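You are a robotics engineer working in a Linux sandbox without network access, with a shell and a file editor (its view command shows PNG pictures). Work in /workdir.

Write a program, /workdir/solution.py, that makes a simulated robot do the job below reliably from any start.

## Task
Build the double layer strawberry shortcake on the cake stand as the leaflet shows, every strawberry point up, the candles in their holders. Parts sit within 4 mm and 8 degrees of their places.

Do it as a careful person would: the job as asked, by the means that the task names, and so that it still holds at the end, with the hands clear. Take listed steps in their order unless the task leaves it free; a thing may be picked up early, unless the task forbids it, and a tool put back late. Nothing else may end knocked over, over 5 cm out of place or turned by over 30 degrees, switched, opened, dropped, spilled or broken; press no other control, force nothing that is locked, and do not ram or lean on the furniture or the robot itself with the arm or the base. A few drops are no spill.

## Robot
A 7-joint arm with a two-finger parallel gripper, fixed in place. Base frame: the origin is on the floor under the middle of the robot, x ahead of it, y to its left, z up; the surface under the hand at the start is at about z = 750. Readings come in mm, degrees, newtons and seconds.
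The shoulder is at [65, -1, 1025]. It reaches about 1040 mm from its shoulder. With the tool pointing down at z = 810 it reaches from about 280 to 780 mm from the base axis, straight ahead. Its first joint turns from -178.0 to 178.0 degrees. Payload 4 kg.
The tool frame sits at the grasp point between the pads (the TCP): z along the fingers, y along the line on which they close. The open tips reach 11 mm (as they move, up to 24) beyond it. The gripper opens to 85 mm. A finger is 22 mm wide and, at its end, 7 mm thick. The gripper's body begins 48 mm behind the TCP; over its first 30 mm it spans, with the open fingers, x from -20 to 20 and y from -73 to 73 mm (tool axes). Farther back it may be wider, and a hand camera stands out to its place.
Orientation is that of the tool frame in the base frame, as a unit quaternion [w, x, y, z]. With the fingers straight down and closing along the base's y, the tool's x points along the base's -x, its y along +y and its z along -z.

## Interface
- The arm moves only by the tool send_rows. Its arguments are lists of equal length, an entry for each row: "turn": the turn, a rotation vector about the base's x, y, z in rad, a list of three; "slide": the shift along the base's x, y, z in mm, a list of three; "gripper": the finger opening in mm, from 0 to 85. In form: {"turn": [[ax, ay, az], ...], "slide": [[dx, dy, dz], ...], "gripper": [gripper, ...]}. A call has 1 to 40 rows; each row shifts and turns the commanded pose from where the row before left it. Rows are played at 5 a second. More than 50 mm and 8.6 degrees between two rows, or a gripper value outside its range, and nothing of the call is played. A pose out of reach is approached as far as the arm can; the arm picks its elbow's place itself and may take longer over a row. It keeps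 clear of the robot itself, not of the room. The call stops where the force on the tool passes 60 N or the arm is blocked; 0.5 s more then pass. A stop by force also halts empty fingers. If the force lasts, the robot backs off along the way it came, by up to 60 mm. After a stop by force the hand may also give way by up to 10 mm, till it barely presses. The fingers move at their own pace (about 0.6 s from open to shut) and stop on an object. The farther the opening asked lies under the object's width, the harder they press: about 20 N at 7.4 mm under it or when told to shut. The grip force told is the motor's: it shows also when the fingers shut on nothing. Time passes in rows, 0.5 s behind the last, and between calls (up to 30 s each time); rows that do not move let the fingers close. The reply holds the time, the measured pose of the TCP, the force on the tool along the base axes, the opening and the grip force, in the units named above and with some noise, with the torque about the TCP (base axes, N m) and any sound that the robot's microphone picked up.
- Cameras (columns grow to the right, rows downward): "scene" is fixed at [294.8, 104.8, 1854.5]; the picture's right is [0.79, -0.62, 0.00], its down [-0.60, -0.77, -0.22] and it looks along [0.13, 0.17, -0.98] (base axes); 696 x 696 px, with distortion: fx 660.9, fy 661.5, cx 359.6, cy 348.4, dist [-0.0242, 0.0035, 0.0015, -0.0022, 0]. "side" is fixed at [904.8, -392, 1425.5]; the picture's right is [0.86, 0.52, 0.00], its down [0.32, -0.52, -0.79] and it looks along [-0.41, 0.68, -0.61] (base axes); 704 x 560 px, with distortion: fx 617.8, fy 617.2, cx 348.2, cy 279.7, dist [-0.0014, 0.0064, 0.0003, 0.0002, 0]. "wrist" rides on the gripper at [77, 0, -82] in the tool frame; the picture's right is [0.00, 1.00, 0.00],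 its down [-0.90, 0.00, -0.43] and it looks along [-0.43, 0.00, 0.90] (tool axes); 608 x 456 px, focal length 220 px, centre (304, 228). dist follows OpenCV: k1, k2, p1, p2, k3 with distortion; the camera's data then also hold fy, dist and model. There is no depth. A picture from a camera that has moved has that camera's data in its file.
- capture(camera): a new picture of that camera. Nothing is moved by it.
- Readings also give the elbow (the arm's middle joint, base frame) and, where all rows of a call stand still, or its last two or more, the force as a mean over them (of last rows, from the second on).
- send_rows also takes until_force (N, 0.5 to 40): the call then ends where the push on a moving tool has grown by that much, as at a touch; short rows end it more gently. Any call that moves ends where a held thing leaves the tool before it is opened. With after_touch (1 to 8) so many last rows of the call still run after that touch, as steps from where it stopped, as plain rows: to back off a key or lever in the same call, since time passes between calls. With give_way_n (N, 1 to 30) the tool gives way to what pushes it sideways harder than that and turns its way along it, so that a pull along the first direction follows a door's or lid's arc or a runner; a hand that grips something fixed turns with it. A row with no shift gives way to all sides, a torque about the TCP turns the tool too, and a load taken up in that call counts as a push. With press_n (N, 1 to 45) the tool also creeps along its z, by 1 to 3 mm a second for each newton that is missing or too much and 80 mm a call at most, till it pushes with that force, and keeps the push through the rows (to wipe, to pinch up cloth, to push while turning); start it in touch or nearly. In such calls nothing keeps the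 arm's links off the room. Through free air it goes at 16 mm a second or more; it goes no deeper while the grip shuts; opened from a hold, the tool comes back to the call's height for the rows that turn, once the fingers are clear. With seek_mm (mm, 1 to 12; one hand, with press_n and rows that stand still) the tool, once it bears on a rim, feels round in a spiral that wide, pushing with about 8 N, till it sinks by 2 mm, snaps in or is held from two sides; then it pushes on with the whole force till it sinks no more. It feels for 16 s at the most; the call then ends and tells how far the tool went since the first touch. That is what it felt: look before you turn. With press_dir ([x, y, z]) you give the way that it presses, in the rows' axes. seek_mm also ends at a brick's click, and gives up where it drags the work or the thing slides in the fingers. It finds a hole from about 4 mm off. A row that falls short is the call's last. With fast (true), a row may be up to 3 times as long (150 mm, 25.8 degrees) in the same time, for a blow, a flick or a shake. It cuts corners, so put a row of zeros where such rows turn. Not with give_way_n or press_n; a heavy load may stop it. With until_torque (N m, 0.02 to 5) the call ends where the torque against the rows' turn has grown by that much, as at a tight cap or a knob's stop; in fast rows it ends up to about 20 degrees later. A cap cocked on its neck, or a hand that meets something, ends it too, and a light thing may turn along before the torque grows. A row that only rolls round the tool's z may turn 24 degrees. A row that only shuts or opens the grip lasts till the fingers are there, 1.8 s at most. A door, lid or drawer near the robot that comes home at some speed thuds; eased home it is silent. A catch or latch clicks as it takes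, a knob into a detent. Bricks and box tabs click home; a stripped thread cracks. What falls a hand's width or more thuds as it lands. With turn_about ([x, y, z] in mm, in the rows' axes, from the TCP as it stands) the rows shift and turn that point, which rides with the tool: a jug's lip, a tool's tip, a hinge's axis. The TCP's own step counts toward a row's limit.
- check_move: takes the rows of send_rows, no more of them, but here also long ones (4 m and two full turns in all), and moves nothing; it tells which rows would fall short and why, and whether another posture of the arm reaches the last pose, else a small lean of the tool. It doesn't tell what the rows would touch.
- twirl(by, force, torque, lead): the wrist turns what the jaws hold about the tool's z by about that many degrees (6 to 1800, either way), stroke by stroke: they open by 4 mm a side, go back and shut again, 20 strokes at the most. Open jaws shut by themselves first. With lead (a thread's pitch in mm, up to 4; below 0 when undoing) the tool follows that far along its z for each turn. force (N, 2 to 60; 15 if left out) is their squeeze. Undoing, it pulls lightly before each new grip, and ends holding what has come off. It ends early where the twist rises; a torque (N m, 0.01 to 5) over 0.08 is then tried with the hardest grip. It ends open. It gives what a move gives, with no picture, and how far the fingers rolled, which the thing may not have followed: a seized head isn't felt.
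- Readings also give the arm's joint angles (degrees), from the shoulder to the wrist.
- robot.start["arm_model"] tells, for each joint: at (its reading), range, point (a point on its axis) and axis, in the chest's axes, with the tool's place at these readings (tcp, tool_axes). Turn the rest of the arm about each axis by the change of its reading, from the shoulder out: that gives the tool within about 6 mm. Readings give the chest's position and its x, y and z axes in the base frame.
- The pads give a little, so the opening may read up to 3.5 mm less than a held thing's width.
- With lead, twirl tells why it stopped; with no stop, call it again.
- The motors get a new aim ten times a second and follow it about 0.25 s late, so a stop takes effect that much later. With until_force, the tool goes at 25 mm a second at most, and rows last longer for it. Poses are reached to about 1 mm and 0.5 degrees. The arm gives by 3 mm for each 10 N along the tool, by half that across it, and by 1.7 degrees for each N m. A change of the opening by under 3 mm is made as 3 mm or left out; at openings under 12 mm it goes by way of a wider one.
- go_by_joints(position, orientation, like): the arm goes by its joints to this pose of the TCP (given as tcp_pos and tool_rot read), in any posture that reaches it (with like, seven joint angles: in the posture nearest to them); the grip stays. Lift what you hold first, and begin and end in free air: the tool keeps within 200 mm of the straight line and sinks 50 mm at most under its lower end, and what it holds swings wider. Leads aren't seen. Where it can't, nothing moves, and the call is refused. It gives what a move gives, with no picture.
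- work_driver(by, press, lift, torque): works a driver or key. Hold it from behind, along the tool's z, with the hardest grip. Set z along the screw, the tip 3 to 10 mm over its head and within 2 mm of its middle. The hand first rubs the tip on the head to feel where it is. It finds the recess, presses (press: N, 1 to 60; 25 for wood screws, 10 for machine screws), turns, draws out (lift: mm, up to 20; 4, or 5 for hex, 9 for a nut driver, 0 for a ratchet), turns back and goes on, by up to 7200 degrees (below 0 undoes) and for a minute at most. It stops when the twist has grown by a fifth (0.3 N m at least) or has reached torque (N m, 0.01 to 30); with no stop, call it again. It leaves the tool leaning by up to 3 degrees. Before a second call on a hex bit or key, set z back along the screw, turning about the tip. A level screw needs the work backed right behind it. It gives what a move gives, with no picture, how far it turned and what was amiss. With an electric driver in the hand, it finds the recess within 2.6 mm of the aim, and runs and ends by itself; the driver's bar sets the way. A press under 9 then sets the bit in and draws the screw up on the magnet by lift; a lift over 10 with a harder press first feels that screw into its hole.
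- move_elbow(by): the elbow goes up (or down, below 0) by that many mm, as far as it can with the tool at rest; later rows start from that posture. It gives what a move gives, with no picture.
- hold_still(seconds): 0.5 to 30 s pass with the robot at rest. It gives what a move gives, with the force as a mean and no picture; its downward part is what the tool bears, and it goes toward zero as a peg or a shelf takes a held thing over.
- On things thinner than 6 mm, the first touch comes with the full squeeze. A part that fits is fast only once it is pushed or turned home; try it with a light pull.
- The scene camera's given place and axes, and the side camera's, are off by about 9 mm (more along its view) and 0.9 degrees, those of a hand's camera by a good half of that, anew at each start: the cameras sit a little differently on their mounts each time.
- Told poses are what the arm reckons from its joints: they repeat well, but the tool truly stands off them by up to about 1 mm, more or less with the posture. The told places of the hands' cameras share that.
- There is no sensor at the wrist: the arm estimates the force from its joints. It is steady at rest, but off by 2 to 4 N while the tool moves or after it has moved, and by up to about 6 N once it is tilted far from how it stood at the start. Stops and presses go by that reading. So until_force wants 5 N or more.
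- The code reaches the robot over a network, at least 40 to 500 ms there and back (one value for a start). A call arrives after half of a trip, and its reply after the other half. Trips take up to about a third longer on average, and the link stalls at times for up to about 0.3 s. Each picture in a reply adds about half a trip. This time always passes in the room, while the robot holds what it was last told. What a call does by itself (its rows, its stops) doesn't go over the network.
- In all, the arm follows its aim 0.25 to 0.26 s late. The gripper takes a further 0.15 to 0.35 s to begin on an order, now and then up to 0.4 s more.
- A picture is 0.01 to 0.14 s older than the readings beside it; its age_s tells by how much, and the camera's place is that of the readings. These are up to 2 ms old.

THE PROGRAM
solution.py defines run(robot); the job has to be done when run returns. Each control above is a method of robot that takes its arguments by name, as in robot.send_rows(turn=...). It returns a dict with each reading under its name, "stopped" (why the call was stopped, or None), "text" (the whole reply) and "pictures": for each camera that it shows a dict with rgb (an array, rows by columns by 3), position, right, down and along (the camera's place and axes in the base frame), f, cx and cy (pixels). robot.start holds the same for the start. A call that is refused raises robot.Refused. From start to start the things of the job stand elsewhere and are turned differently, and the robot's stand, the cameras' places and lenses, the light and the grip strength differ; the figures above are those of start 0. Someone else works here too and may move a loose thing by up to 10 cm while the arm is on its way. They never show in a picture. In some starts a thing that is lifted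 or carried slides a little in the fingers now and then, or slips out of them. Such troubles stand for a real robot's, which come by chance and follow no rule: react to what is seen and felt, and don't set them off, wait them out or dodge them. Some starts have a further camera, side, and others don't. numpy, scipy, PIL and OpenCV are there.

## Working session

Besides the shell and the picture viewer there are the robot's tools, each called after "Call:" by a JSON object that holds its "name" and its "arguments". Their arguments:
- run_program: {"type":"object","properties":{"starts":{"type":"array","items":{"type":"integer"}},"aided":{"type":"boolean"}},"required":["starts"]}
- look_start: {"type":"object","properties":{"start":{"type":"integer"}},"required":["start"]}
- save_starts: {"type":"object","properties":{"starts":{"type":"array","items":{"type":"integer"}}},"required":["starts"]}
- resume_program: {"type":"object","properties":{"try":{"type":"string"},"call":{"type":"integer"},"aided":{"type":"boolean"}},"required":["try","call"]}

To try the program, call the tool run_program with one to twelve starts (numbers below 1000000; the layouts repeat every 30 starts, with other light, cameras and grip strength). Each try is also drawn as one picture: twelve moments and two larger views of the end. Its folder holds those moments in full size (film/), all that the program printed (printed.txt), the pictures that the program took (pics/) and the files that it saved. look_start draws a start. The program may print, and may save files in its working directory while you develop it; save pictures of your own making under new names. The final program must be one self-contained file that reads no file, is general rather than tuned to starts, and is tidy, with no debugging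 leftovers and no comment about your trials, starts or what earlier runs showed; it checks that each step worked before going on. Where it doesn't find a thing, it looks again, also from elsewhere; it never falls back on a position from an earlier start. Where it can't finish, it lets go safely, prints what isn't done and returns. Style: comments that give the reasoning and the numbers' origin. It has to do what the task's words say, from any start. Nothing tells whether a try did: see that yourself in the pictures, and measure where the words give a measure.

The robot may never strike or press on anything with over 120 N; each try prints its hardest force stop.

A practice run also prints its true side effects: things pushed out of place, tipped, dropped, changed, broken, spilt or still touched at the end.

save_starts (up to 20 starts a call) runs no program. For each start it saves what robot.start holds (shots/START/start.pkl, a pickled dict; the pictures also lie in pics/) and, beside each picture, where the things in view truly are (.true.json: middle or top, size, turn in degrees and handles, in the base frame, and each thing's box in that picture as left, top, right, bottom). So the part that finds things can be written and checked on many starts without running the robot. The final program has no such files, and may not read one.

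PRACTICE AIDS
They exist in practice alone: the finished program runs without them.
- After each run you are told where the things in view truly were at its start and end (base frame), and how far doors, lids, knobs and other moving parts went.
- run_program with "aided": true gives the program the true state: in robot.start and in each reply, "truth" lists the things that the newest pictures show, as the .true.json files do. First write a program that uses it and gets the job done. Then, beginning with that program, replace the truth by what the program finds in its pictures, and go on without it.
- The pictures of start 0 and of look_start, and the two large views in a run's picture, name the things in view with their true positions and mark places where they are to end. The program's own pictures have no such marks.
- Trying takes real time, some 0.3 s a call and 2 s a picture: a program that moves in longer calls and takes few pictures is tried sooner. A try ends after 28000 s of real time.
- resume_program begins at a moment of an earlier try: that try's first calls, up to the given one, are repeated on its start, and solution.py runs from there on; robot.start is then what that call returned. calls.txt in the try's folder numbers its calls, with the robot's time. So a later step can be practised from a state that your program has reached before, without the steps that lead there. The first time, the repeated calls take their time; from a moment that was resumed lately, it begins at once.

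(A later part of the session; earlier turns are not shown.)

```bash
cd /workdir && cat src/p3_vision.py src/p4_hand.py
```

```text
class View:
    """A picture and its camera. `mount` corrects the told camera pose, in the camera's axes."""

    def __init__(self, picture, mount=np.zeros(6)):
        axes = np.column_stack([picture['right'], picture['down'], picture['along']])
        self.told = Pose(np.array(picture['position'], float), Rotation.from_matrix(axes).as_matrix())
        self.camera = varied(self.told, mount)
        self.focal = np.array([picture['f'], picture.get('fy', picture['f'])])
        # The told centre counts from the corner of the first pixel, arrays from its middle.
        self.centre = np.array([picture['cx'], picture['cy']]) - .5
        self.rgb = cv2.GaussianBlur(picture['rgb'].astype(np.float32), (0, 0), .7)
        # Ratios of colours are differences of logarithms; the offset calms the grain in the dark.
        self.log = np.log(self.rgb + 10)

    def project(self, points, camera=None):
        camera = self.camera if camera is None else camera
        local = (points - camera.pos) @ camera.rot
        return local[..., :2] / np.maximum(local[..., 2:], 1.) * self.focal + self.centre

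    def ray(self, pixel):
        return self.camera.rot @ np.append((pixel - self.centre) / self.focal, 1.)

    def on_level(self, pixel, z):
        ray = self.ray(pixel)
        return self.camera.pos + ray * (z - self.camera.pos[2]) / ray[2]

    def shows(self, pixels, margin=2):
        size = np.array(self.rgb.shape[1::-1])
        return np.all((pixels >= margin) & (pixels < size - 1 - margin), axis=-1)


def sample(image, pixels):
    """The image's values at an array (rows, columns, 2) of pixels."""
    return cv2.remap(image, pixels.astype(np.float32), None, cv2.INTER_LINEAR, borderMode=cv2.BORDER_REPLICATE)


def outline(view, part, pose):
    """Evenly spread points on a part's outline, in the body's frame, and their outward normals in the picture."""
    pixels = view.project(placed(pose, part.cloud))
    corner = cv2.convexHull(pixels.astype(np.float32), returnPoints=False).ravel()
    corner = np.append(corner, corner[0])
    sides = np.diff(pixels[corner], axis=0)
    length = np.linalg.norm(sides, axis=1) + 1e-9
    ends = np.cumsum(length)
    along = np.linspace(0, ends[-1], int(np.clip(ends[-1] / 2.5, 20, 160)), endpoint=False)
    k = np.searchsorted(ends, along)
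    rest = ((ends[k] - along) / length[k])[:, None]
    points = part.cloud[corner[k]] * rest + part.cloud[corner[k + 1]] * (1 - rest)
    return points, sides[k, ::-1] * [1, -1] / length[k, None]


Edges = namedtuple('Edges', 'view points normals pixels weights')


def find_edges(view, shape, pose, reach):
    """For each point of the outline, the strongest step of colour within `reach` pixels across it."""
    offsets = np.arange(-reach - 1, reach + 1.01, .5)
    middles = offsets[1:-1]
    found = []
    for part in shape:
        points, normals = outline(view, part, pose)
        pixels = view.project(placed(pose, points))
        profile = sample(view.rgb, pixels[:, None] + normals[:, None] * offsets[:, None])
        step = profile[:, :-2] - profile[:, 2:]
        step = np.linalg.norm(step, axis=2) if part.contrast is None else np.maximum(step @ part.contrast, 1e-6)
        best = middles[np.argmax(step * np.exp(-.5 * (middles / reach) ** 2), axis=1)]
        step = step * (abs(middles - best[:, None]) <= 1.5)
        height = step.max(axis=1)
        crest = np.maximum(step - .5 * height[:, None], 0) + 1e-9
        # Faint steps count less; 3 grey levels a pixel is about the cameras' grain.
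        weights = np.minimum(height / max(np.median(height), 3.), 1.) * view.shows(pixels)
        found.append((points, normals, pixels + normals * (crest @ middles / crest.sum(axis=1))[:, None], weights))
    return Edges(view, *map(np.concatenate, zip(*found)))


def edge_gaps(edges, pose, camera=None):
    """How many pixels each found edge lies inside the body's outline."""
    return ((edges.view.project(placed(pose, edges.points), camera) - edges.pixels) * edges.normals).sum(axis=1)


def fit(views, shape, pose, free, reaches=(6, 3, 2)):
    """Moves a shape's outline onto the edges in the pictures. `free` lists the entries of `varied`
    that may change. Returns the pose and the share of the outline that then lies on an edge."""
    basis = np.eye(6)[list(free)]
    for reach in reaches:
        found = [find_edges(view, shape, pose, reach) for view in views]
        weights = np.concatenate([edges.weights for edges in found])

        def gaps(x):
            return np.concatenate([edge_gaps(edges, varied(pose, x @ basis)) for edges in found])

        # The faint pull toward no change keeps a freedom that the pictures do not show at rest.
        x = least_squares(lambda x: np.append(weights * gaps(x), .02 * x), np.zeros(len(basis)),
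                          loss='cauchy', f_scale=reach / 4, max_nfev=15).x
        share = np.mean(weights * (abs(gaps(x)) < 1))
        pose = varied(pose, x @ basis)
    return pose, share


def blobs(mask, least):
    """The pixels of each patch of the mask that has at least so many."""
    labels, _ = ndimage.label(ndimage.binary_fill_holes(mask))
    found = []
    for k, box in enumerate(ndimage.find_objects(labels)):
        rows, columns = np.nonzero(labels[box] == k + 1)
        if len(rows) >= least:
            found.append(np.column_stack([columns + box[1].start, rows + box[0].start]))
    return found


def find_discs(view, mix, z, radius, around, span, hidden=.25):
    """Level discs whose `mix` of log colours is higher than that of their surroundings, the clearest
    first, as (contrast, centre). The contrast must hold all the way round but for the `hidden`
    share, which the corners of the leaflet and the links of the arm do not manage."""
    cell = 4
    steps = np.arange(-span - radius, span + radius, cell)
    grid = np.dstack([*np.meshgrid(steps + around[0], steps + around[1]), np.full((len(steps),) * 2, z)])
    pixels = view.project(grid)
    plan = ndimage.gaussian_filter(sample(view.log @ np.float32(mix), pixels), 1.)

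    def beside(angle, distance):
        return np.roll(plan, -np.round(flat(angle, distance / cell)[1::-1]).astype(int), axis=(0, 1))

    falls = [beside(a, radius - 12) - beside(a, radius + 12) for a in range(0, 360, 15)]
    score = np.quantile(falls, hidden, axis=0) + .1 * np.mean(falls, axis=0)
    score *= view.shows(pixels) & (np.linalg.norm(grid[..., :2] - around[:2], axis=2) < span)
    peaks = (score == ndimage.maximum_filter(score, int(2 * radius / cell))) & (score > .1)
    return sorted(zip(score[peaks], grid[peaks]), key=lambda disc: -disc[0])


def fit_layer(view, layer, z):
    """Fits a layer that lies level at this height, within 2 cm of where it was and turned any way.
    Returns its pose, and by how many standard deviations that beats the other poses tried."""
    slopes = np.dstack([cv2.Sobel(view.log, -1, *order) for order in ((1, 0), (0, 1))])
    edginess = ndimage.gaussian_filter(np.sqrt(np.linalg.norm(slopes, axis=2)), 1.)
    edginess -= ndimage.gaussian_filter(edginess, 5.)
    steps = np.arange(-21, 22, 3.)
    shifts = np.array([[x, y, 0] for x in steps for y in steps])
    poses = [standing(at(layer.pos, z), yaw_of(layer) + turn) for turn in np.arange(-layer.period / 2, layer.period / 2, 2.5)]
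    outlines = [placed(pose, np.concatenate([outline(view, part, pose)[0] for part in layer.shape])) for pose in poses]
    scores = np.array([sample(edginess, view.project(points + shifts[:, None])).mean(axis=1) for points in outlines])
    turn, shift = np.unravel_index(scores.argmax(), scores.shape)
    pose, _ = fit([view], layer.shape, shifted(poses[turn], shifts[shift]), (0, 1, 5), (4, 3, 2, 2))
    return pose, (scores.max() - scores.mean()) / scores.std()


def pinkness(view):
    """log(R B / G G): about 0 for wood, cream and steel, 0.5 to 0.9 for the candles, over 1 for the
    berries and under -0.6 for the holders. The median takes out the camera's colour cast."""
    pink = view.log @ np.float32([1, -2, 1])
    return pink - np.median(pink)


def red_mask(view):
    """Berries are the only things both pinker than a candle and twice as red as blue."""
    red = (pinkness(view) > .6) & (view.log[..., 0] - view.log[..., 2] > .75)
    return ndimage.binary_opening(ndimage.binary_fill_holes(red), iterations=2)


def pink_mask(view):
    pink = (pinkness(view) > .35) & (view.log[..., 0] - view.log[..., 2] < .9) & (view.rgb[..., 0] > 60)
    return pink & ~ndimage.binary_dilation(red_mask(view), iterations=4)


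def covered(view, shape, spots):
    """The pixels of things that stand at these spots, with a margin of three."""
    mask = np.zeros(view.rgb.shape[:2], np.uint8)
    for spot in spots:
        pixels = view.project(spot + shape[0].cloud)
        if view.shows(pixels).any():
            cv2.fillConvexPoly(mask, cv2.convexHull(np.clip(pixels, -2000, 2000).round().astype(np.int32)), 1)
    return ndimage.binary_dilation(mask, iterations=3)


def crossing(views, patches):
    """The point that is nearest to the rays through the middles of the patches."""
    rays = [view.ray(patch.mean(axis=0)) for view, patch in zip(views, patches)]
    across = [np.eye(3) - np.outer(ray, ray) / (ray @ ray) for ray in rays]
    return np.linalg.solve(sum(across), sum(a @ view.camera.pos for a, view in zip(across, views)))


def fit_stray_berry(views, patches):
    """Tries the berry standing, lying in eight directions and upside down, and keeps the best fit.
    Its outline is nearly round from any side, so a close call goes to standing, as most do."""
    middle = crossing(views, patches)
    axes = [UP, -UP] + [flat(azimuth) for azimuth in range(0, 360, 45)]
    return max((fit(views, BERRY, pointed(middle - 13 * axis, axis), range(5), (5, 3, 2, 2)) for axis in axes),
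               key=lambda fitted: fitted[1] + .07 * (tilt_of(fitted[0]) < 12))


def fit_stray_candle(views, patches):
    """The candle lies in the plane through each camera and the long axis of its patch. Its ends are
    shaped alike, so the wick has to tell which is the top."""
    planes = []
    for view, patch in zip(views, patches):
        middle = patch.mean(axis=0)
        _, spread, axes = np.linalg.svd(patch - middle, full_matrices=False)
        planes.append(np.cross(view.ray(middle), view.ray(middle + axes[0] * (spread[0] - spread[1]))))
    axis = np.linalg.svd(planes)[2][-1]
    middle = crossing(views, patches)
    # Where an end is hidden, the middle of the patch is not that of the candle.
    pose, share = max((fit(views, CANDLE, pointed(middle - half * axis, axis), range(5)) for half in (34, 24, 44)),
                      key=lambda fitted: fitted[1])

    def wick(candle):   # how much the line 2 to 6 mm beyond the top differs from both its sides
        total = 0.
        for view in views:
            pixels = view.project(placed(candle, np.outer(np.linspace(70.5, 74.5, 9), UP)))
            along = pixels[-1] - pixels[0]
            across = 2.5 * along[::-1] * [1, -1] / (np.linalg.norm(along) + 1e-9)
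            left, line, right = sample(view.log, np.array([pixels - across, pixels, pixels + across])).mean(axis=2)
            total += np.sqrt(np.maximum((line - left) * (line - right), 0)).mean()
        return total

    return max(pose, pointed(placed(pose, 68.5 * UP), -pose.rot[:, 2]), key=wick), share


# `area` is the least that counts as such a thing in a picture, in square mm: a third of a berry,
# and a fifth of a candle. `radius` is the height of its middle when it lies.
Kind = namedtuple('Kind', 'name shape mask area radius fit')
BERRIES = Kind('berry', BERRY, red_mask, 210., 13., fit_stray_berry)
CANDLES = Kind('candle', CANDLE, pink_mask, 100., 4., fit_stray_candle)


def calibrate(views, board):
    """Finds how the hand camera sits on its mount, from berries that stand on the board and were seen
    from many sides. Returns that and the berries' places."""
    spots, sightings = [], []
    for view in views:
        for patch in blobs(red_mask(view), 50):
            spot = at(view.on_level(patch.mean(axis=0), board + 13), board)
            pose, share = fit([view], BERRY, standing(spot), (0, 1, 2), (4, 2))
            if share > .7 and view.shows(patch, 4).all() and abs(pose.pos[2] - board) < 40:
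                # The berries stand 7 cm apart, and the uncorrected camera errs by less than 3 cm.
                if all(apart(spot, other) > 30 for other in spots):
                    spots.append(spot)
                k = np.argmin([apart(spot, other) for other in spots])
                sightings.append((k, find_edges(view, BERRY, pose, 2)))
    if len(sightings) < 2 * len(spots) or len(spots) < 6:
        return None

    def gaps(x):
        return np.concatenate([edges.weights * edge_gaps(edges, standing(at(x[6 + 2 * k:], board)),
                                                         varied(edges.view.told, x[:6])) for k, edges in sightings])

    x = np.append(np.zeros(6), np.array(spots)[:, :2])
    for loss in ('soft_l1', 'cauchy'):   # the second one lets go of a berry that was moved meanwhile
        x = least_squares(gaps, x, loss=loss, f_scale=.5, x_scale='jac', max_nfev=40).x
    if np.median(abs(gaps(x))) > .5:
        return None
    return x[:6], [at(spot, board) for spot in x[6:].reshape(-1, 2)]


# ---------------------------------------------------------------------------------------------
# The arm
# ---------------------------------------------------------------------------------------------

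SHOULDER = np.array([60., 0., 1025.])
CAMERA = np.array([77., 0., -82.])   # the hand camera, in the tool frame
TIP = 23.5                           # nearly shut fingers reach so far beyond the TCP


class Trouble(Exception):
    """A step did not work."""


class Dropped(Trouble):
    """What was held has left the fingers."""


def pointing(azimuth, lean=0.):
    """Tool axes with the fingers down and the camera toward `azimuth`; `lean` swings the tips that way."""
    return spin(flat(azimuth - 90), lean) @ np.column_stack([flat(azimuth), flat(azimuth - 90), -UP])


def facing(azimuth, point, period=180.):
    """Of the azimuths that are a period apart, the one that points most nearly away from the robot."""
    return azimuth_of(point) + wrap(azimuth - azimuth_of(point), period)


def camera_at(point, azimuth, lean):
    """The tool pose that puts the hand camera at this point."""
    rot = pointing(azimuth, lean)
    return Pose(point - rot @ CAMERA, rot)


def backed(pose, by):
    """The tool pose, drawn back along its fingers."""
    return shifted(pose, -by * pose.rot[:, 2])


def twist_of(pose):
    """How far the last joint is turned from facing outward. It ends at half a turn."""
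    return wrap(azimuth_of(pose.rot[:, 1]) + 90 - azimuth_of(pose.pos))


def reachable(pose):
    """The tool pose, drawn toward the robot as far as need be. By the arm's model the wrist is
    310 mm behind the TCP, and gets 735 mm from the shoulder."""
    arm = backed(pose, 310).pos - SHOULDER
    beyond = np.hypot(*arm[:2]) - np.sqrt(max(733 ** 2 - arm[2] ** 2, 0))
    return shifted(pose, flat(azimuth_of(arm), -max(beyond, 0)))


def in_reach(pose):
    return abs(twist_of(pose)) < 150 and apart(reachable(pose).pos, pose.pos) == 0


def hand_points(opening):
    """Points on the outside of the hand, in the tool frame: the pads, the knuckles, the body with
    the wrist behind it, and the camera. The task gives the first three; the rest is generous."""
    half = opening / 2
    pads = [(x, side * y, z) for x in (-11, -4, 4, 11) for y in (half, half + 7) for z in (TIP, 12, 0, -12) for side in (1, -1)]
    knuckles = [(x, side * (half + y), z) for x in (-18, -6, 6, 18) for y, z in ((18, -16), (31, -30), (31, -48), (15, -48), (0, -48))
                for side in (1, -1)]
    body = [flat(a, 46) - depth * UP for a in range(0, 360, 20) for depth in range(78, 260, 20)]
    camera = [CAMERA + (x, y, z) for x in (-20, 0, 20) for y in (-30, -15, 0, 15, 30) for z in (-25, 10)]
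    return np.vstack([pads, knuckles, body, camera])


def ease(rows):
    """The share of a move that is done after each row, starting and ending gently."""
    return (1 - np.cos(np.linspace(0, np.pi, rows + 1)[1:])) / 2


def line(start, end, speed=170.):
    """A pose for each row of a straight move; at most 34 mm and 7.6 degrees a row, under the robot's limits."""
    turn = np.degrees(Rotation.from_matrix(end.rot @ start.rot.T).magnitude())
    seconds = max(np.linalg.norm(end.pos - start.pos) / speed, turn / 38) * np.pi / 2
    return [between(start, end, share) for share in ease(int(5 * seconds) + 1)]


def hop(start, end):
    """The rows of a quick move that rises 20 mm above its higher end, crosses over and comes down.
    The three parts overlap, which saves time and keeps what is held from swinging."""
    rows = max(12, len(line(start, Pose(at(end.pos, start.pos[2]), end.rot), 210.)))
    across = [between(start, end, share) for share in np.pad(ease(rows), (3, 1), constant_values=(0, 1))]
    first, last = start.pos[2], end.pos[2]
    top = max(first, last) + 20
    heights = np.concatenate([first + (top - first) * ease(7), np.full(rows - 7, top), top + (last - top) * ease(4)])
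    return [Pose(at(row.pos, z), row.rot) for row, z in zip(across, heights)]


class Hand:
    def __init__(self, robot):
        self.robot = robot
        self.readings = robot.start
        self.opening = 85.             # the order that goes with every row
        self.load = np.zeros((0, 3))   # while a thing is held: points on its outside, in the tool frame,
        self.confirm = None            # and a function that tells whether it still is

    @property
    def pose(self):
        w, x, y, z = self.readings['tool_rot']
        return Pose(np.array(self.readings['tcp_pos'], float), Rotation.from_quat([x, y, z, w]).as_matrix())

    @property
    def width(self):
        return self.readings['width']

    @property
    def squeeze(self):
        return self.readings['grip_force']

    def holds(self):
        """Empty fingers read up to 0.2 N, or the motor's full force once they are shut."""
        return self.squeeze > .25 and self.width > 3

    def wait(self, seconds):
        self.readings = self.robot.hold_still(seconds=seconds)

    def mean_squeeze(self, count):
        """The grip force scatters by 0.3 N, so it is read several times, half a second apart."""
        forces = [self.squeeze]
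        while len(forces) < count:
            self.wait(.5)
            forces.append(self.squeeze)
        return np.mean(forces)

    def grip(self, opening, rows=2):
        self.opening = float(opening)
        still = [[0., 0., 0.]] * rows
        self.readings = self.robot.send_rows(turn=still, slide=still, gripper=[self.opening] * rows)

    def carry(self, load=(), confirm=None):
        self.load, self.confirm = np.reshape(load, (-1, 3)), confirm or self.holds

    def forget(self):
        self.load, self.confirm = np.zeros((0, 3)), None

    def release(self, opening):
        self.forget()
        self.grip(opening, 3)

    def follow(self, poses, **options):
        """Plays the poses as rows. Returns False where a touch that was asked for ended them."""
        # The last row is repeated, as the arm follows a quarter of a second late.
        poses = [reachable(pose) for pose in poses + poses[-1:] * 2]
        end = poses[-1]
        while poses:
            steps = list(zip([self.pose] + poses, poses[:40]))
            self.readings = self.robot.send_rows(
                turn=[Rotation.from_matrix(b.rot @ a.rot.T).as_rotvec().tolist() for a, b in steps],
                slide=[(b.pos - a.pos).tolist() for a, b in steps], gripper=[self.opening] * len(steps), **options)
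            done, stopped = len(steps), self.readings['stopped']
            if stopped and 'left the tool' in stopped:
                # A soft thing that settles in the grip sets this stop off too: then go on from the nearest row.
                self.wait(.5)
                done = 1 + np.argmin([np.linalg.norm(b.pos - self.pose.pos) + 100 * np.linalg.norm(b.rot - self.pose.rot)
                                      for _, b in steps])
            elif stopped and options:
                return False
            elif stopped:
                raise Trouble(f'the arm was stopped ({stopped})')
            if self.confirm and (stopped or not self.holds()) and not self.confirm():
                self.forget()
                raise Dropped('what was held slipped out of the fingers')
            poses = poses[done:]
            if poses and (stopped or np.linalg.norm(poses[0].pos - self.pose.pos) > 48):
                poses[:1] = line(self.pose, poses[0])   # the arm first catches up with its rows
        if np.linalg.norm(self.pose.pos - end.pos) > 10:
            raise Trouble('a place is out of reach')
        return True

    def move(self, pose, speed=170., **options):
        return self.follow(line(self.pose, pose, speed), **options)

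    def rise(self, by, speed=100.):
        self.move(shifted(self.pose, by * UP), speed)

    def settle(self, pose):
        """A move ends up to 1 mm off, but the reading is good to 0.1 mm, so the rest can be made up."""
        for _ in range(3):
            if np.linalg.norm(self.pose.pos - pose.pos) < .3:
                break
            self.move(pose, 30.)

    def way_to(self, pose):
        """The rows of a straight move. A long turn goes by way of facing outward, as the last joint must."""
        start = self.pose
        if abs(twist_of(pose) - twist_of(start)) < 140:
            return line(start, pose)
        middle = (start.pos + pose.pos) / 2
        middle = Pose(middle, pointing(azimuth_of(middle) + (twist_of(start) + twist_of(pose)) / 2))
        return line(start, middle) + line(middle, pose)

    def swing(self, pose):
        """Goes by the joints, into the elbow-up posture from which the whole board is in reach."""
        x, y, z, w = Rotation.from_matrix(pose.rot).as_quat()
        self.readings = self.robot.go_by_joints(position=pose.pos.tolist(), orientation=[w, x, y, z],
                                                like=[float(azimuth_of(pose.pos)), 20, 0, 90, 0, 70, 0])
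```

```bash
cd /workdir && cat src/p5_bench.py
```

```text
# ---------------------------------------------------------------------------------------------
# Where things are, and how the hand gets about between them
# ---------------------------------------------------------------------------------------------

TABLE = 750.     # as the task gives it, roughly; only the first looks rest on it
LEAFLET = 165.   # its foot stands so far behind the middle of the stand, and it leans back by 30 degrees


class Bench:
    def __init__(self, robot):
        self.robot = robot
        self.hand = Hand(robot)
        self.mount = np.zeros(6)
        self.board = TABLE + 10
        self.stand = None        # its pose, as last seen
        self.bottom = Layer(BOTTOM, 45, GAPS, BY_PEAKS)
        self.top = Layer(TOP, 120, RINGS, BY_HOLDERS)
        self.heading = 0.        # the direction of the row in which the kit is laid out
        self.behind = np.zeros(3)   # across that row, toward the leaflet
        self.headway = 110.      # whatever is not known yet stays under this height above the board
        self.loose = {'berry': [], 'candle': []}     # feet of those that stand ready to be taken
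        self.fixed = {'berry': [], 'candle': []}     # feet of those that stand in view on the cake
        self.dismissed = []      # spots that held nothing when looked at closely
        self.strength = None     # the gripper's full force

    # ----- getting about -----

    def floors(self):
        """What things can rest on, as upright cylinders: the middle of the top, and the radius."""
        floors = [(at(self.stand.pos, self.board + DISH_HEIGHT), STAND_RADIUS)]
        for layer in (self.bottom, self.top):
            floors += [(layer.tin, TIN_RADIUS), (layer.pos, LAYER_RADIUS)]
        return floors

    def posts(self):
        """All that the hand could run into, in the same form."""
        posts = self.floors() + [(at(self.stand.pos, self.board + RIM_HEIGHT), STAND_RADIUS), (self.bottom.pos + 25 * UP, 38.)]
        posts += [(placed(self.bottom, peak + height * UP), radius) for peak in PEAKS for height, radius in ((12, 15.5), (PEAK_HEIGHT, 13))]
        posts += [(placed(self.top, ring + 5.6 * UP), 20.6) for ring in RINGS]
        posts += [(placed(self.top, holder + HOLDER_HEIGHT * UP), 7.7) for holder in HOLDERS]
        posts += [(foot + 30 * UP, BERRY_WIDTH / 2) for foot in self.loose['berry'] + self.fixed['berry']]
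        posts += [(foot + 77 * UP, 5.) for foot in self.loose['candle'] + self.fixed['candle']]
        if self.behind.any():   # the leaflet, as a flight of steps that are nearly straight
            posts += [(self.stand.pos + (LEAFLET + .57 * height + 3000) * self.behind + (height + 30) * UP, 3000.)
                      for height in range(0, 270, 30)]
        return posts

    def headroom(self, poses, points, margin, blankets=()):
        """For each tool pose, how far the points are above all that lies under them or within `margin` beside them."""
        tops, radii = map(np.array, zip(*self.posts(), *blankets))
        rooms = []
        for pose in poses:
            world = placed(pose, points)
            under = np.linalg.norm(world[:, None, :2] - tops[:, :2], axis=2) < radii + margin
            rooms.append(np.min(world[:, 2] - np.where(under, tops[:, 2], self.board).max(axis=1)))
        return np.array(rooms)

    def travel(self, pose, opening=None):
        """Goes to the pose, or to as far above it as is clear by 12 mm, with the fingers at this opening.
        The way stays low, so that a thing that slips out does not fall far."""
        hand = self.hand
        opening = hand.opening if opening is None else opening
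        way = [hand.pose] + hand.way_to(pose)
        blankets = [(self.stand.pos + self.headway * UP, 2000.), (self.bottom.pos + PEAK_HEIGHT * UP, LAYER_RADIUS),
                    (self.top.pos + HOLDER_HEIGHT * UP, LAYER_RADIUS)]
        points = np.vstack([hand_points(opening), hand_points(hand.opening), hand.load])
        for _ in range(2):   # once more, as a row that is raised may have to come nearer, over something else
            spots = np.array([row.pos for row in way])
            clear = spots[:, 2] - self.headroom(way, points, 15., blankets) + 12
            # It climbs at 45 degrees and is up 25 mm early, since the arm cuts corners.
            gone = np.append(0, np.cumsum(np.linalg.norm(np.diff(spots[:, :2], axis=0), axis=1)))
            heights = np.max(clear - np.maximum(abs(gone[:, None] - gone) - 25, 0), axis=1)
            way = [reachable(Pose(at(row.pos, max(row.pos[2], height)), row.rot)) for row, height in zip(way, heights)]
        if way[0].pos[2] > hand.pose.pos[2] + 3:
            way[:1] = line(hand.pose, way[0], 120.)
        hand.opening = opening
        hand.follow(way)

    # ----- looking -----

    def look(self):
        return View(self.robot.capture(camera='wrist')['pictures']['wrist'], self.mount)

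    def look_down(self, point, height=205., lean=10.):
        """From 205 mm up a layer fills the part of the picture that the open fingers leave free."""
        self.travel(camera_at(point + height * UP, azimuth_of(point), lean), None if self.hand.confirm else 85.)
        return self.look()

    def lookouts(self):
        """Views from high above that together cover the board and all sides of the cake."""
        for along, behind in ((0, -110), (-250, -70), (250, -70), (-170, 100), (170, 100), (0, -220)):
            yield self.look_down(self.stand.pos + flat(self.heading, along) + behind * self.behind, 350., 14.)

    def rims(self, view, around, span=150, hidden=.25):
        """Roughly where the picture shows the stand, by its blue rim: a list of one place or none."""
        discs = find_discs(view, (-1, 0, 1), self.board + RIM_HEIGHT, STAND_RADIUS, around, span, hidden)
        # The rim's contrast with the board is about 0.6.
        return [at(centre, self.board) for contrast, centre in discs[:1] if contrast > .3]

    def stand_guesses(self):
        """Rough places of the stand: by the fixed cameras, and where the arm hides it, by the hand's."""
        for picture in self.robot.start['pictures'].values():
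            yield from self.rims(View(picture), np.zeros(3), 900)
        for turn in (0, 45, -45, 90, -90):
            azimuth = azimuth_of(self.robot.start['tcp_pos']) + turn
            self.hand.swing(camera_at(flat(azimuth, 560) + (TABLE + 450) * UP, azimuth, 15))
            yield from self.rims(self.look(), np.zeros(3), 900)

    def overview(self):
        """Finds the stand and the two layers, roughly, from high above. Returns the picture."""
        for guess in self.stand_guesses():
            # From a little nearer than the stand, the berries in front of it are clear of the fingers.
            azimuth = azimuth_of(guess)
            self.hand.swing(camera_at(at(guess - flat(azimuth, 70), TABLE + 440), azimuth, 15))
            self.hand.wait(.5)
            view = self.look()
            for stand in self.rims(view, guess):
                discs = find_discs(view, (0, 0, 1), self.board + TIN_HEIGHT + LAYER_THICKNESS, LAYER_RADIUS, guess, 450)
                layers = [centre for _, centre in discs if apart(centre, stand) > 200][:2]
                if len(layers) == 2:
                    # Only the top layer has yellow holders near its middle.
                    around = np.array([[7 * UP + flat(a, r) for a in range(0, 360, 5)] for r in range(15, 45, 3)])
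                    layers.sort(key=lambda centre: sample(pinkness(view), view.project(centre + around)).min())
                    self.stand = standing(stand)
                    self.top.note(standing(layers[0]))
                    self.bottom.note(standing(layers[1]))
                    return view
        raise Trouble('the stand and the two layers were not found')

    def feel_height(self):
        """Pictures tell heights only to 2 mm, too little for a pinch that ends 2 mm above the sponge.
        So the shut fingers touch the empty dish; shutting them also shows the gripper's full force."""
        hand = self.hand
        for _ in range(3):
            dish = Pose(self.stand.pos + (DISH_HEIGHT + TIP) * UP, pointing(azimuth_of(self.stand.pos)))
            self.travel(shifted(dish, 120 * UP), 0.)
            hand.move(shifted(dish, 25 * UP))
            self.strength = hand.squeeze
            touched = not hand.move(shifted(dish, -30 * UP), 8., until_force=6)
            board = hand.pose.pos[2] - TIP - DISH_HEIGHT
            hand.rise(110)
            # Had the stand been moved meanwhile, the touch may have been on its rim.
            for stand in self.rims(self.look_down(self.stand.pos, 330.), self.stand.pos):
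                self.stand = standing(stand)
                if touched and apart(stand, dish.pos) < 70:
                    self.board = board
                    return
        raise Trouble('the dish of the stand was not felt')

    def calibrate_camera(self, overview):
        """The told camera pose is off by several mm, more than a ring or a holder forgives. The
        berries beside each layer serve as targets. Returns the pictures."""
        spots = [overview.on_level(patch.mean(axis=0), self.board + 13) for patch in blobs(red_mask(overview), 50)]
        # Those printed on the leaflet seem to lie far behind the stand.
        spots = [spot for spot in spots
                 if apart(spot, self.stand.pos) < 500 and apart(spot, np.zeros(2)) < apart(self.stand.pos, np.zeros(2)) + 100]
        if not spots:
            raise Trouble('no berries were found')
        views = [overview]
        for layer, poses in ((self.bottom, ((0, 28), (-80, -12), (80, 20))), (self.top, ((80, -12), (0, 0), (-80, 20)))) * 2:
            group = np.mean(sorted(spots, key=lambda spot: apart(spot, layer.pos))[:7], axis=0)
            for twist, lean in poses:
                azimuth = azimuth_of(group) + twist
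                self.travel(camera_at(group - 235 * pointing(azimuth, lean - 14)[:, 2], azimuth, lean), 85.)
                views.append(self.look())
            found = len(views) > 6 and calibrate(views, self.board)
            if found:
                self.mount, self.loose['berry'] = found
                for view in views:
                    view.camera = varied(view.told, self.mount)
                return views
        raise Trouble('the hand camera could not be calibrated')

    def find_stand(self):
        for height in (270., 270., 360.):
            view = self.look_down(at(self.stand.pos, self.board), height)
            for stand in self.rims(view, self.stand.pos, hidden=.45):   # a layer may lie across the rim
                moved = apart(stand, self.stand.pos)
                self.stand, share = fit([view], STAND, standing(stand), (0, 1), (10, 4, 2))
                if share > .4 and moved < 30:
                    return
        raise Trouble('the stand was not found')

    def find_layer(self, layer, *levels):
        """Notes the pose of a layer that lies level at one of these heights. Where it is not just
        where it was, looks round for it."""
        for height in (205., 205., 300., 205.):
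            # At the edge of its reach the arm has to lean outward.
            view = self.look_down(at(layer.pos, levels[0]), height, 18. if apart(layer.pos, np.zeros(2)) > 720 else 10.)
            pose, lead = max((fit_layer(view, layer, z) for z in levels), key=lambda fitted: fitted[1])
            if lead > 7:   # the best of thousands of wrong poses has 4 to 6; a bare layer 9 to 22
                layer.note(pose)
                return
            for _, centre in find_discs(view, (0, 0, 1), levels[0], LAYER_RADIUS, layer.pos, 130)[:1]:
                layer.note(Pose(centre, layer.rot))
        raise Trouble('a sponge layer was not found lying level')

    def approach(self, layer, pose, opening=None):
        """Brings the tool to a pose just over a layer, and returns a picture from there. If that does
        not show the layer where it was, it is looked up anew, and the hand follows it."""
        self.travel(pose, opening)
        view, before = self.look(), layer.pos
        if apart(fit_layer(view, layer, before[2])[0].pos, before) < 4:
            return view
        self.find_layer(layer, before[2])
        by = layer.pos - before
        if apart(before, self.stand.pos) < 25:   # it went with the stand, and so did all else on it
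            self.stand = shifted(self.stand, by)
            self.fixed = {name: [foot + by for foot in feet] for name, feet in self.fixed.items()}
            if layer is self.top:
                self.bottom.note(shifted(self.bottom, by))
        self.travel(shifted(pose, by), opening)
        return self.look()

    def survey(self):
        overview = self.overview()
        self.feel_height()
        views = self.calibrate_camera(overview)
        on_tin = self.board + TIN_HEIGHT + LAYER_THICKNESS
        self.find_layer(self.top, on_tin)
        self.find_stand()
        self.find_layer(self.bottom, on_tin)
        self.heading = azimuth_of(self.top.pos - self.bottom.pos)
        self.behind = flat(facing(self.heading + 90, self.stand.pos))
        self.find_candles(views)
        if len(self.loose['candle']) < len(HOLDERS):
            self.find_candles(self.lookouts())
        if len(self.loose['candle']) >= len(HOLDERS):
            self.headway = 30.   # now only a berry can turn up where none was
        # The berries beside the bottom layer go first: that frees the way to its tin.
        self.loose['berry'].sort(key=lambda spot: -apart(spot, self.top.pos))

    # ----- things that are not where they should be -----

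    def unknown(self, view, kind):
        """The patches of this kind's colour that no known thing accounts for."""
        known = covered(view, kind.shape, self.loose[kind.name] + self.fixed[kind.name])
        return blobs(kind.mask(view) & ~known, 25)

    def on_bench(self, spot):
        return apart(spot, self.stand.pos) < 550 and (spot - self.stand.pos) @ self.behind < LEAFLET

    def find_candles(self, views):
        """Notes the candles that stand in their sockets."""
        foot = self.board + CANDLE_FOOT
        for view in views:
            for patch in self.unknown(view, CANDLES):
                # The middle of what shows of such a candle is 41 mm above its foot.
                candle, share = fit([view], CANDLE_TOP, standing(at(view.on_level(patch.mean(axis=0), foot + 41), foot)), (0, 1), (4, 2))
                if share > .7 and self.on_bench(candle.pos) and all(apart(candle.pos, other) > 20 for other in self.loose['candle']):
                    self.loose['candle'].append(candle.pos)
            if len(self.loose['candle']) >= len(HOLDERS):
                return

    def sightings(self, view, kind):
        """Where the unknown things of this kind lie that the picture shows."""
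        spots = []
        for patch in self.unknown(view, kind):
            pixel = patch.mean(axis=0)
            hits = [view.on_level(pixel, top[2] + kind.radius) for top, _ in self.floors()]
            hits = [hit for hit, (top, radius) in zip(hits, self.floors()) if apart(hit, top) < radius]
            spot = max(hits + [view.on_level(pixel, self.board + kind.radius)], key=lambda hit: hit[2])
            x, y, depth = (spot - view.camera.pos) @ view.camera.rot
            area = len(patch) * (depth / view.focal[0]) ** 2 * depth / np.linalg.norm([x, y, depth])
            if area > kind.area and self.on_bench(spot) and sum(apart(spot, other) < 25 for other in self.dismissed) < 2:
                spots.append(spot)
        return spots

    def inspect(self, kind, spot):
        """The pose of a thing that may lie any way, from views on three sides of it, or None."""
        for turn in (0, 60):
            azimuth = azimuth_of(spot) + turn
            views, patches = [], []
            for ahead, aside in ((-25, 110), (65, 0), (-25, -110)):
                self.travel(camera_at(spot + flat(azimuth, ahead) + flat(azimuth + 90, aside) + 160 * UP, azimuth, 5), 60.)
                view = self.look()
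                misses = [(apart(view.on_level(patch.mean(axis=0), spot[2]), spot), patch) for patch in self.unknown(view, kind)]
                near = [patch for miss, patch in misses if miss < 60]
                if near:
                    views.append(view)
                    patches.append(max(near, key=len))
            if len(views) > 1:
                pose, share = kind.fit(views, patches)
                if share > .5:
                    return pose
        self.dismissed.append(spot)
        return None

    def find_stray(self, kind):
        """Looks for a thing that fell or was moved: from here first, then from all round. Returns its pose, or None."""
        for view in itertools.chain([self.look()], self.lookouts()):
            for spot in self.sightings(view, kind):
                pose = self.inspect(kind, spot)
                if pose is not None:
                    return pose
        return None
```

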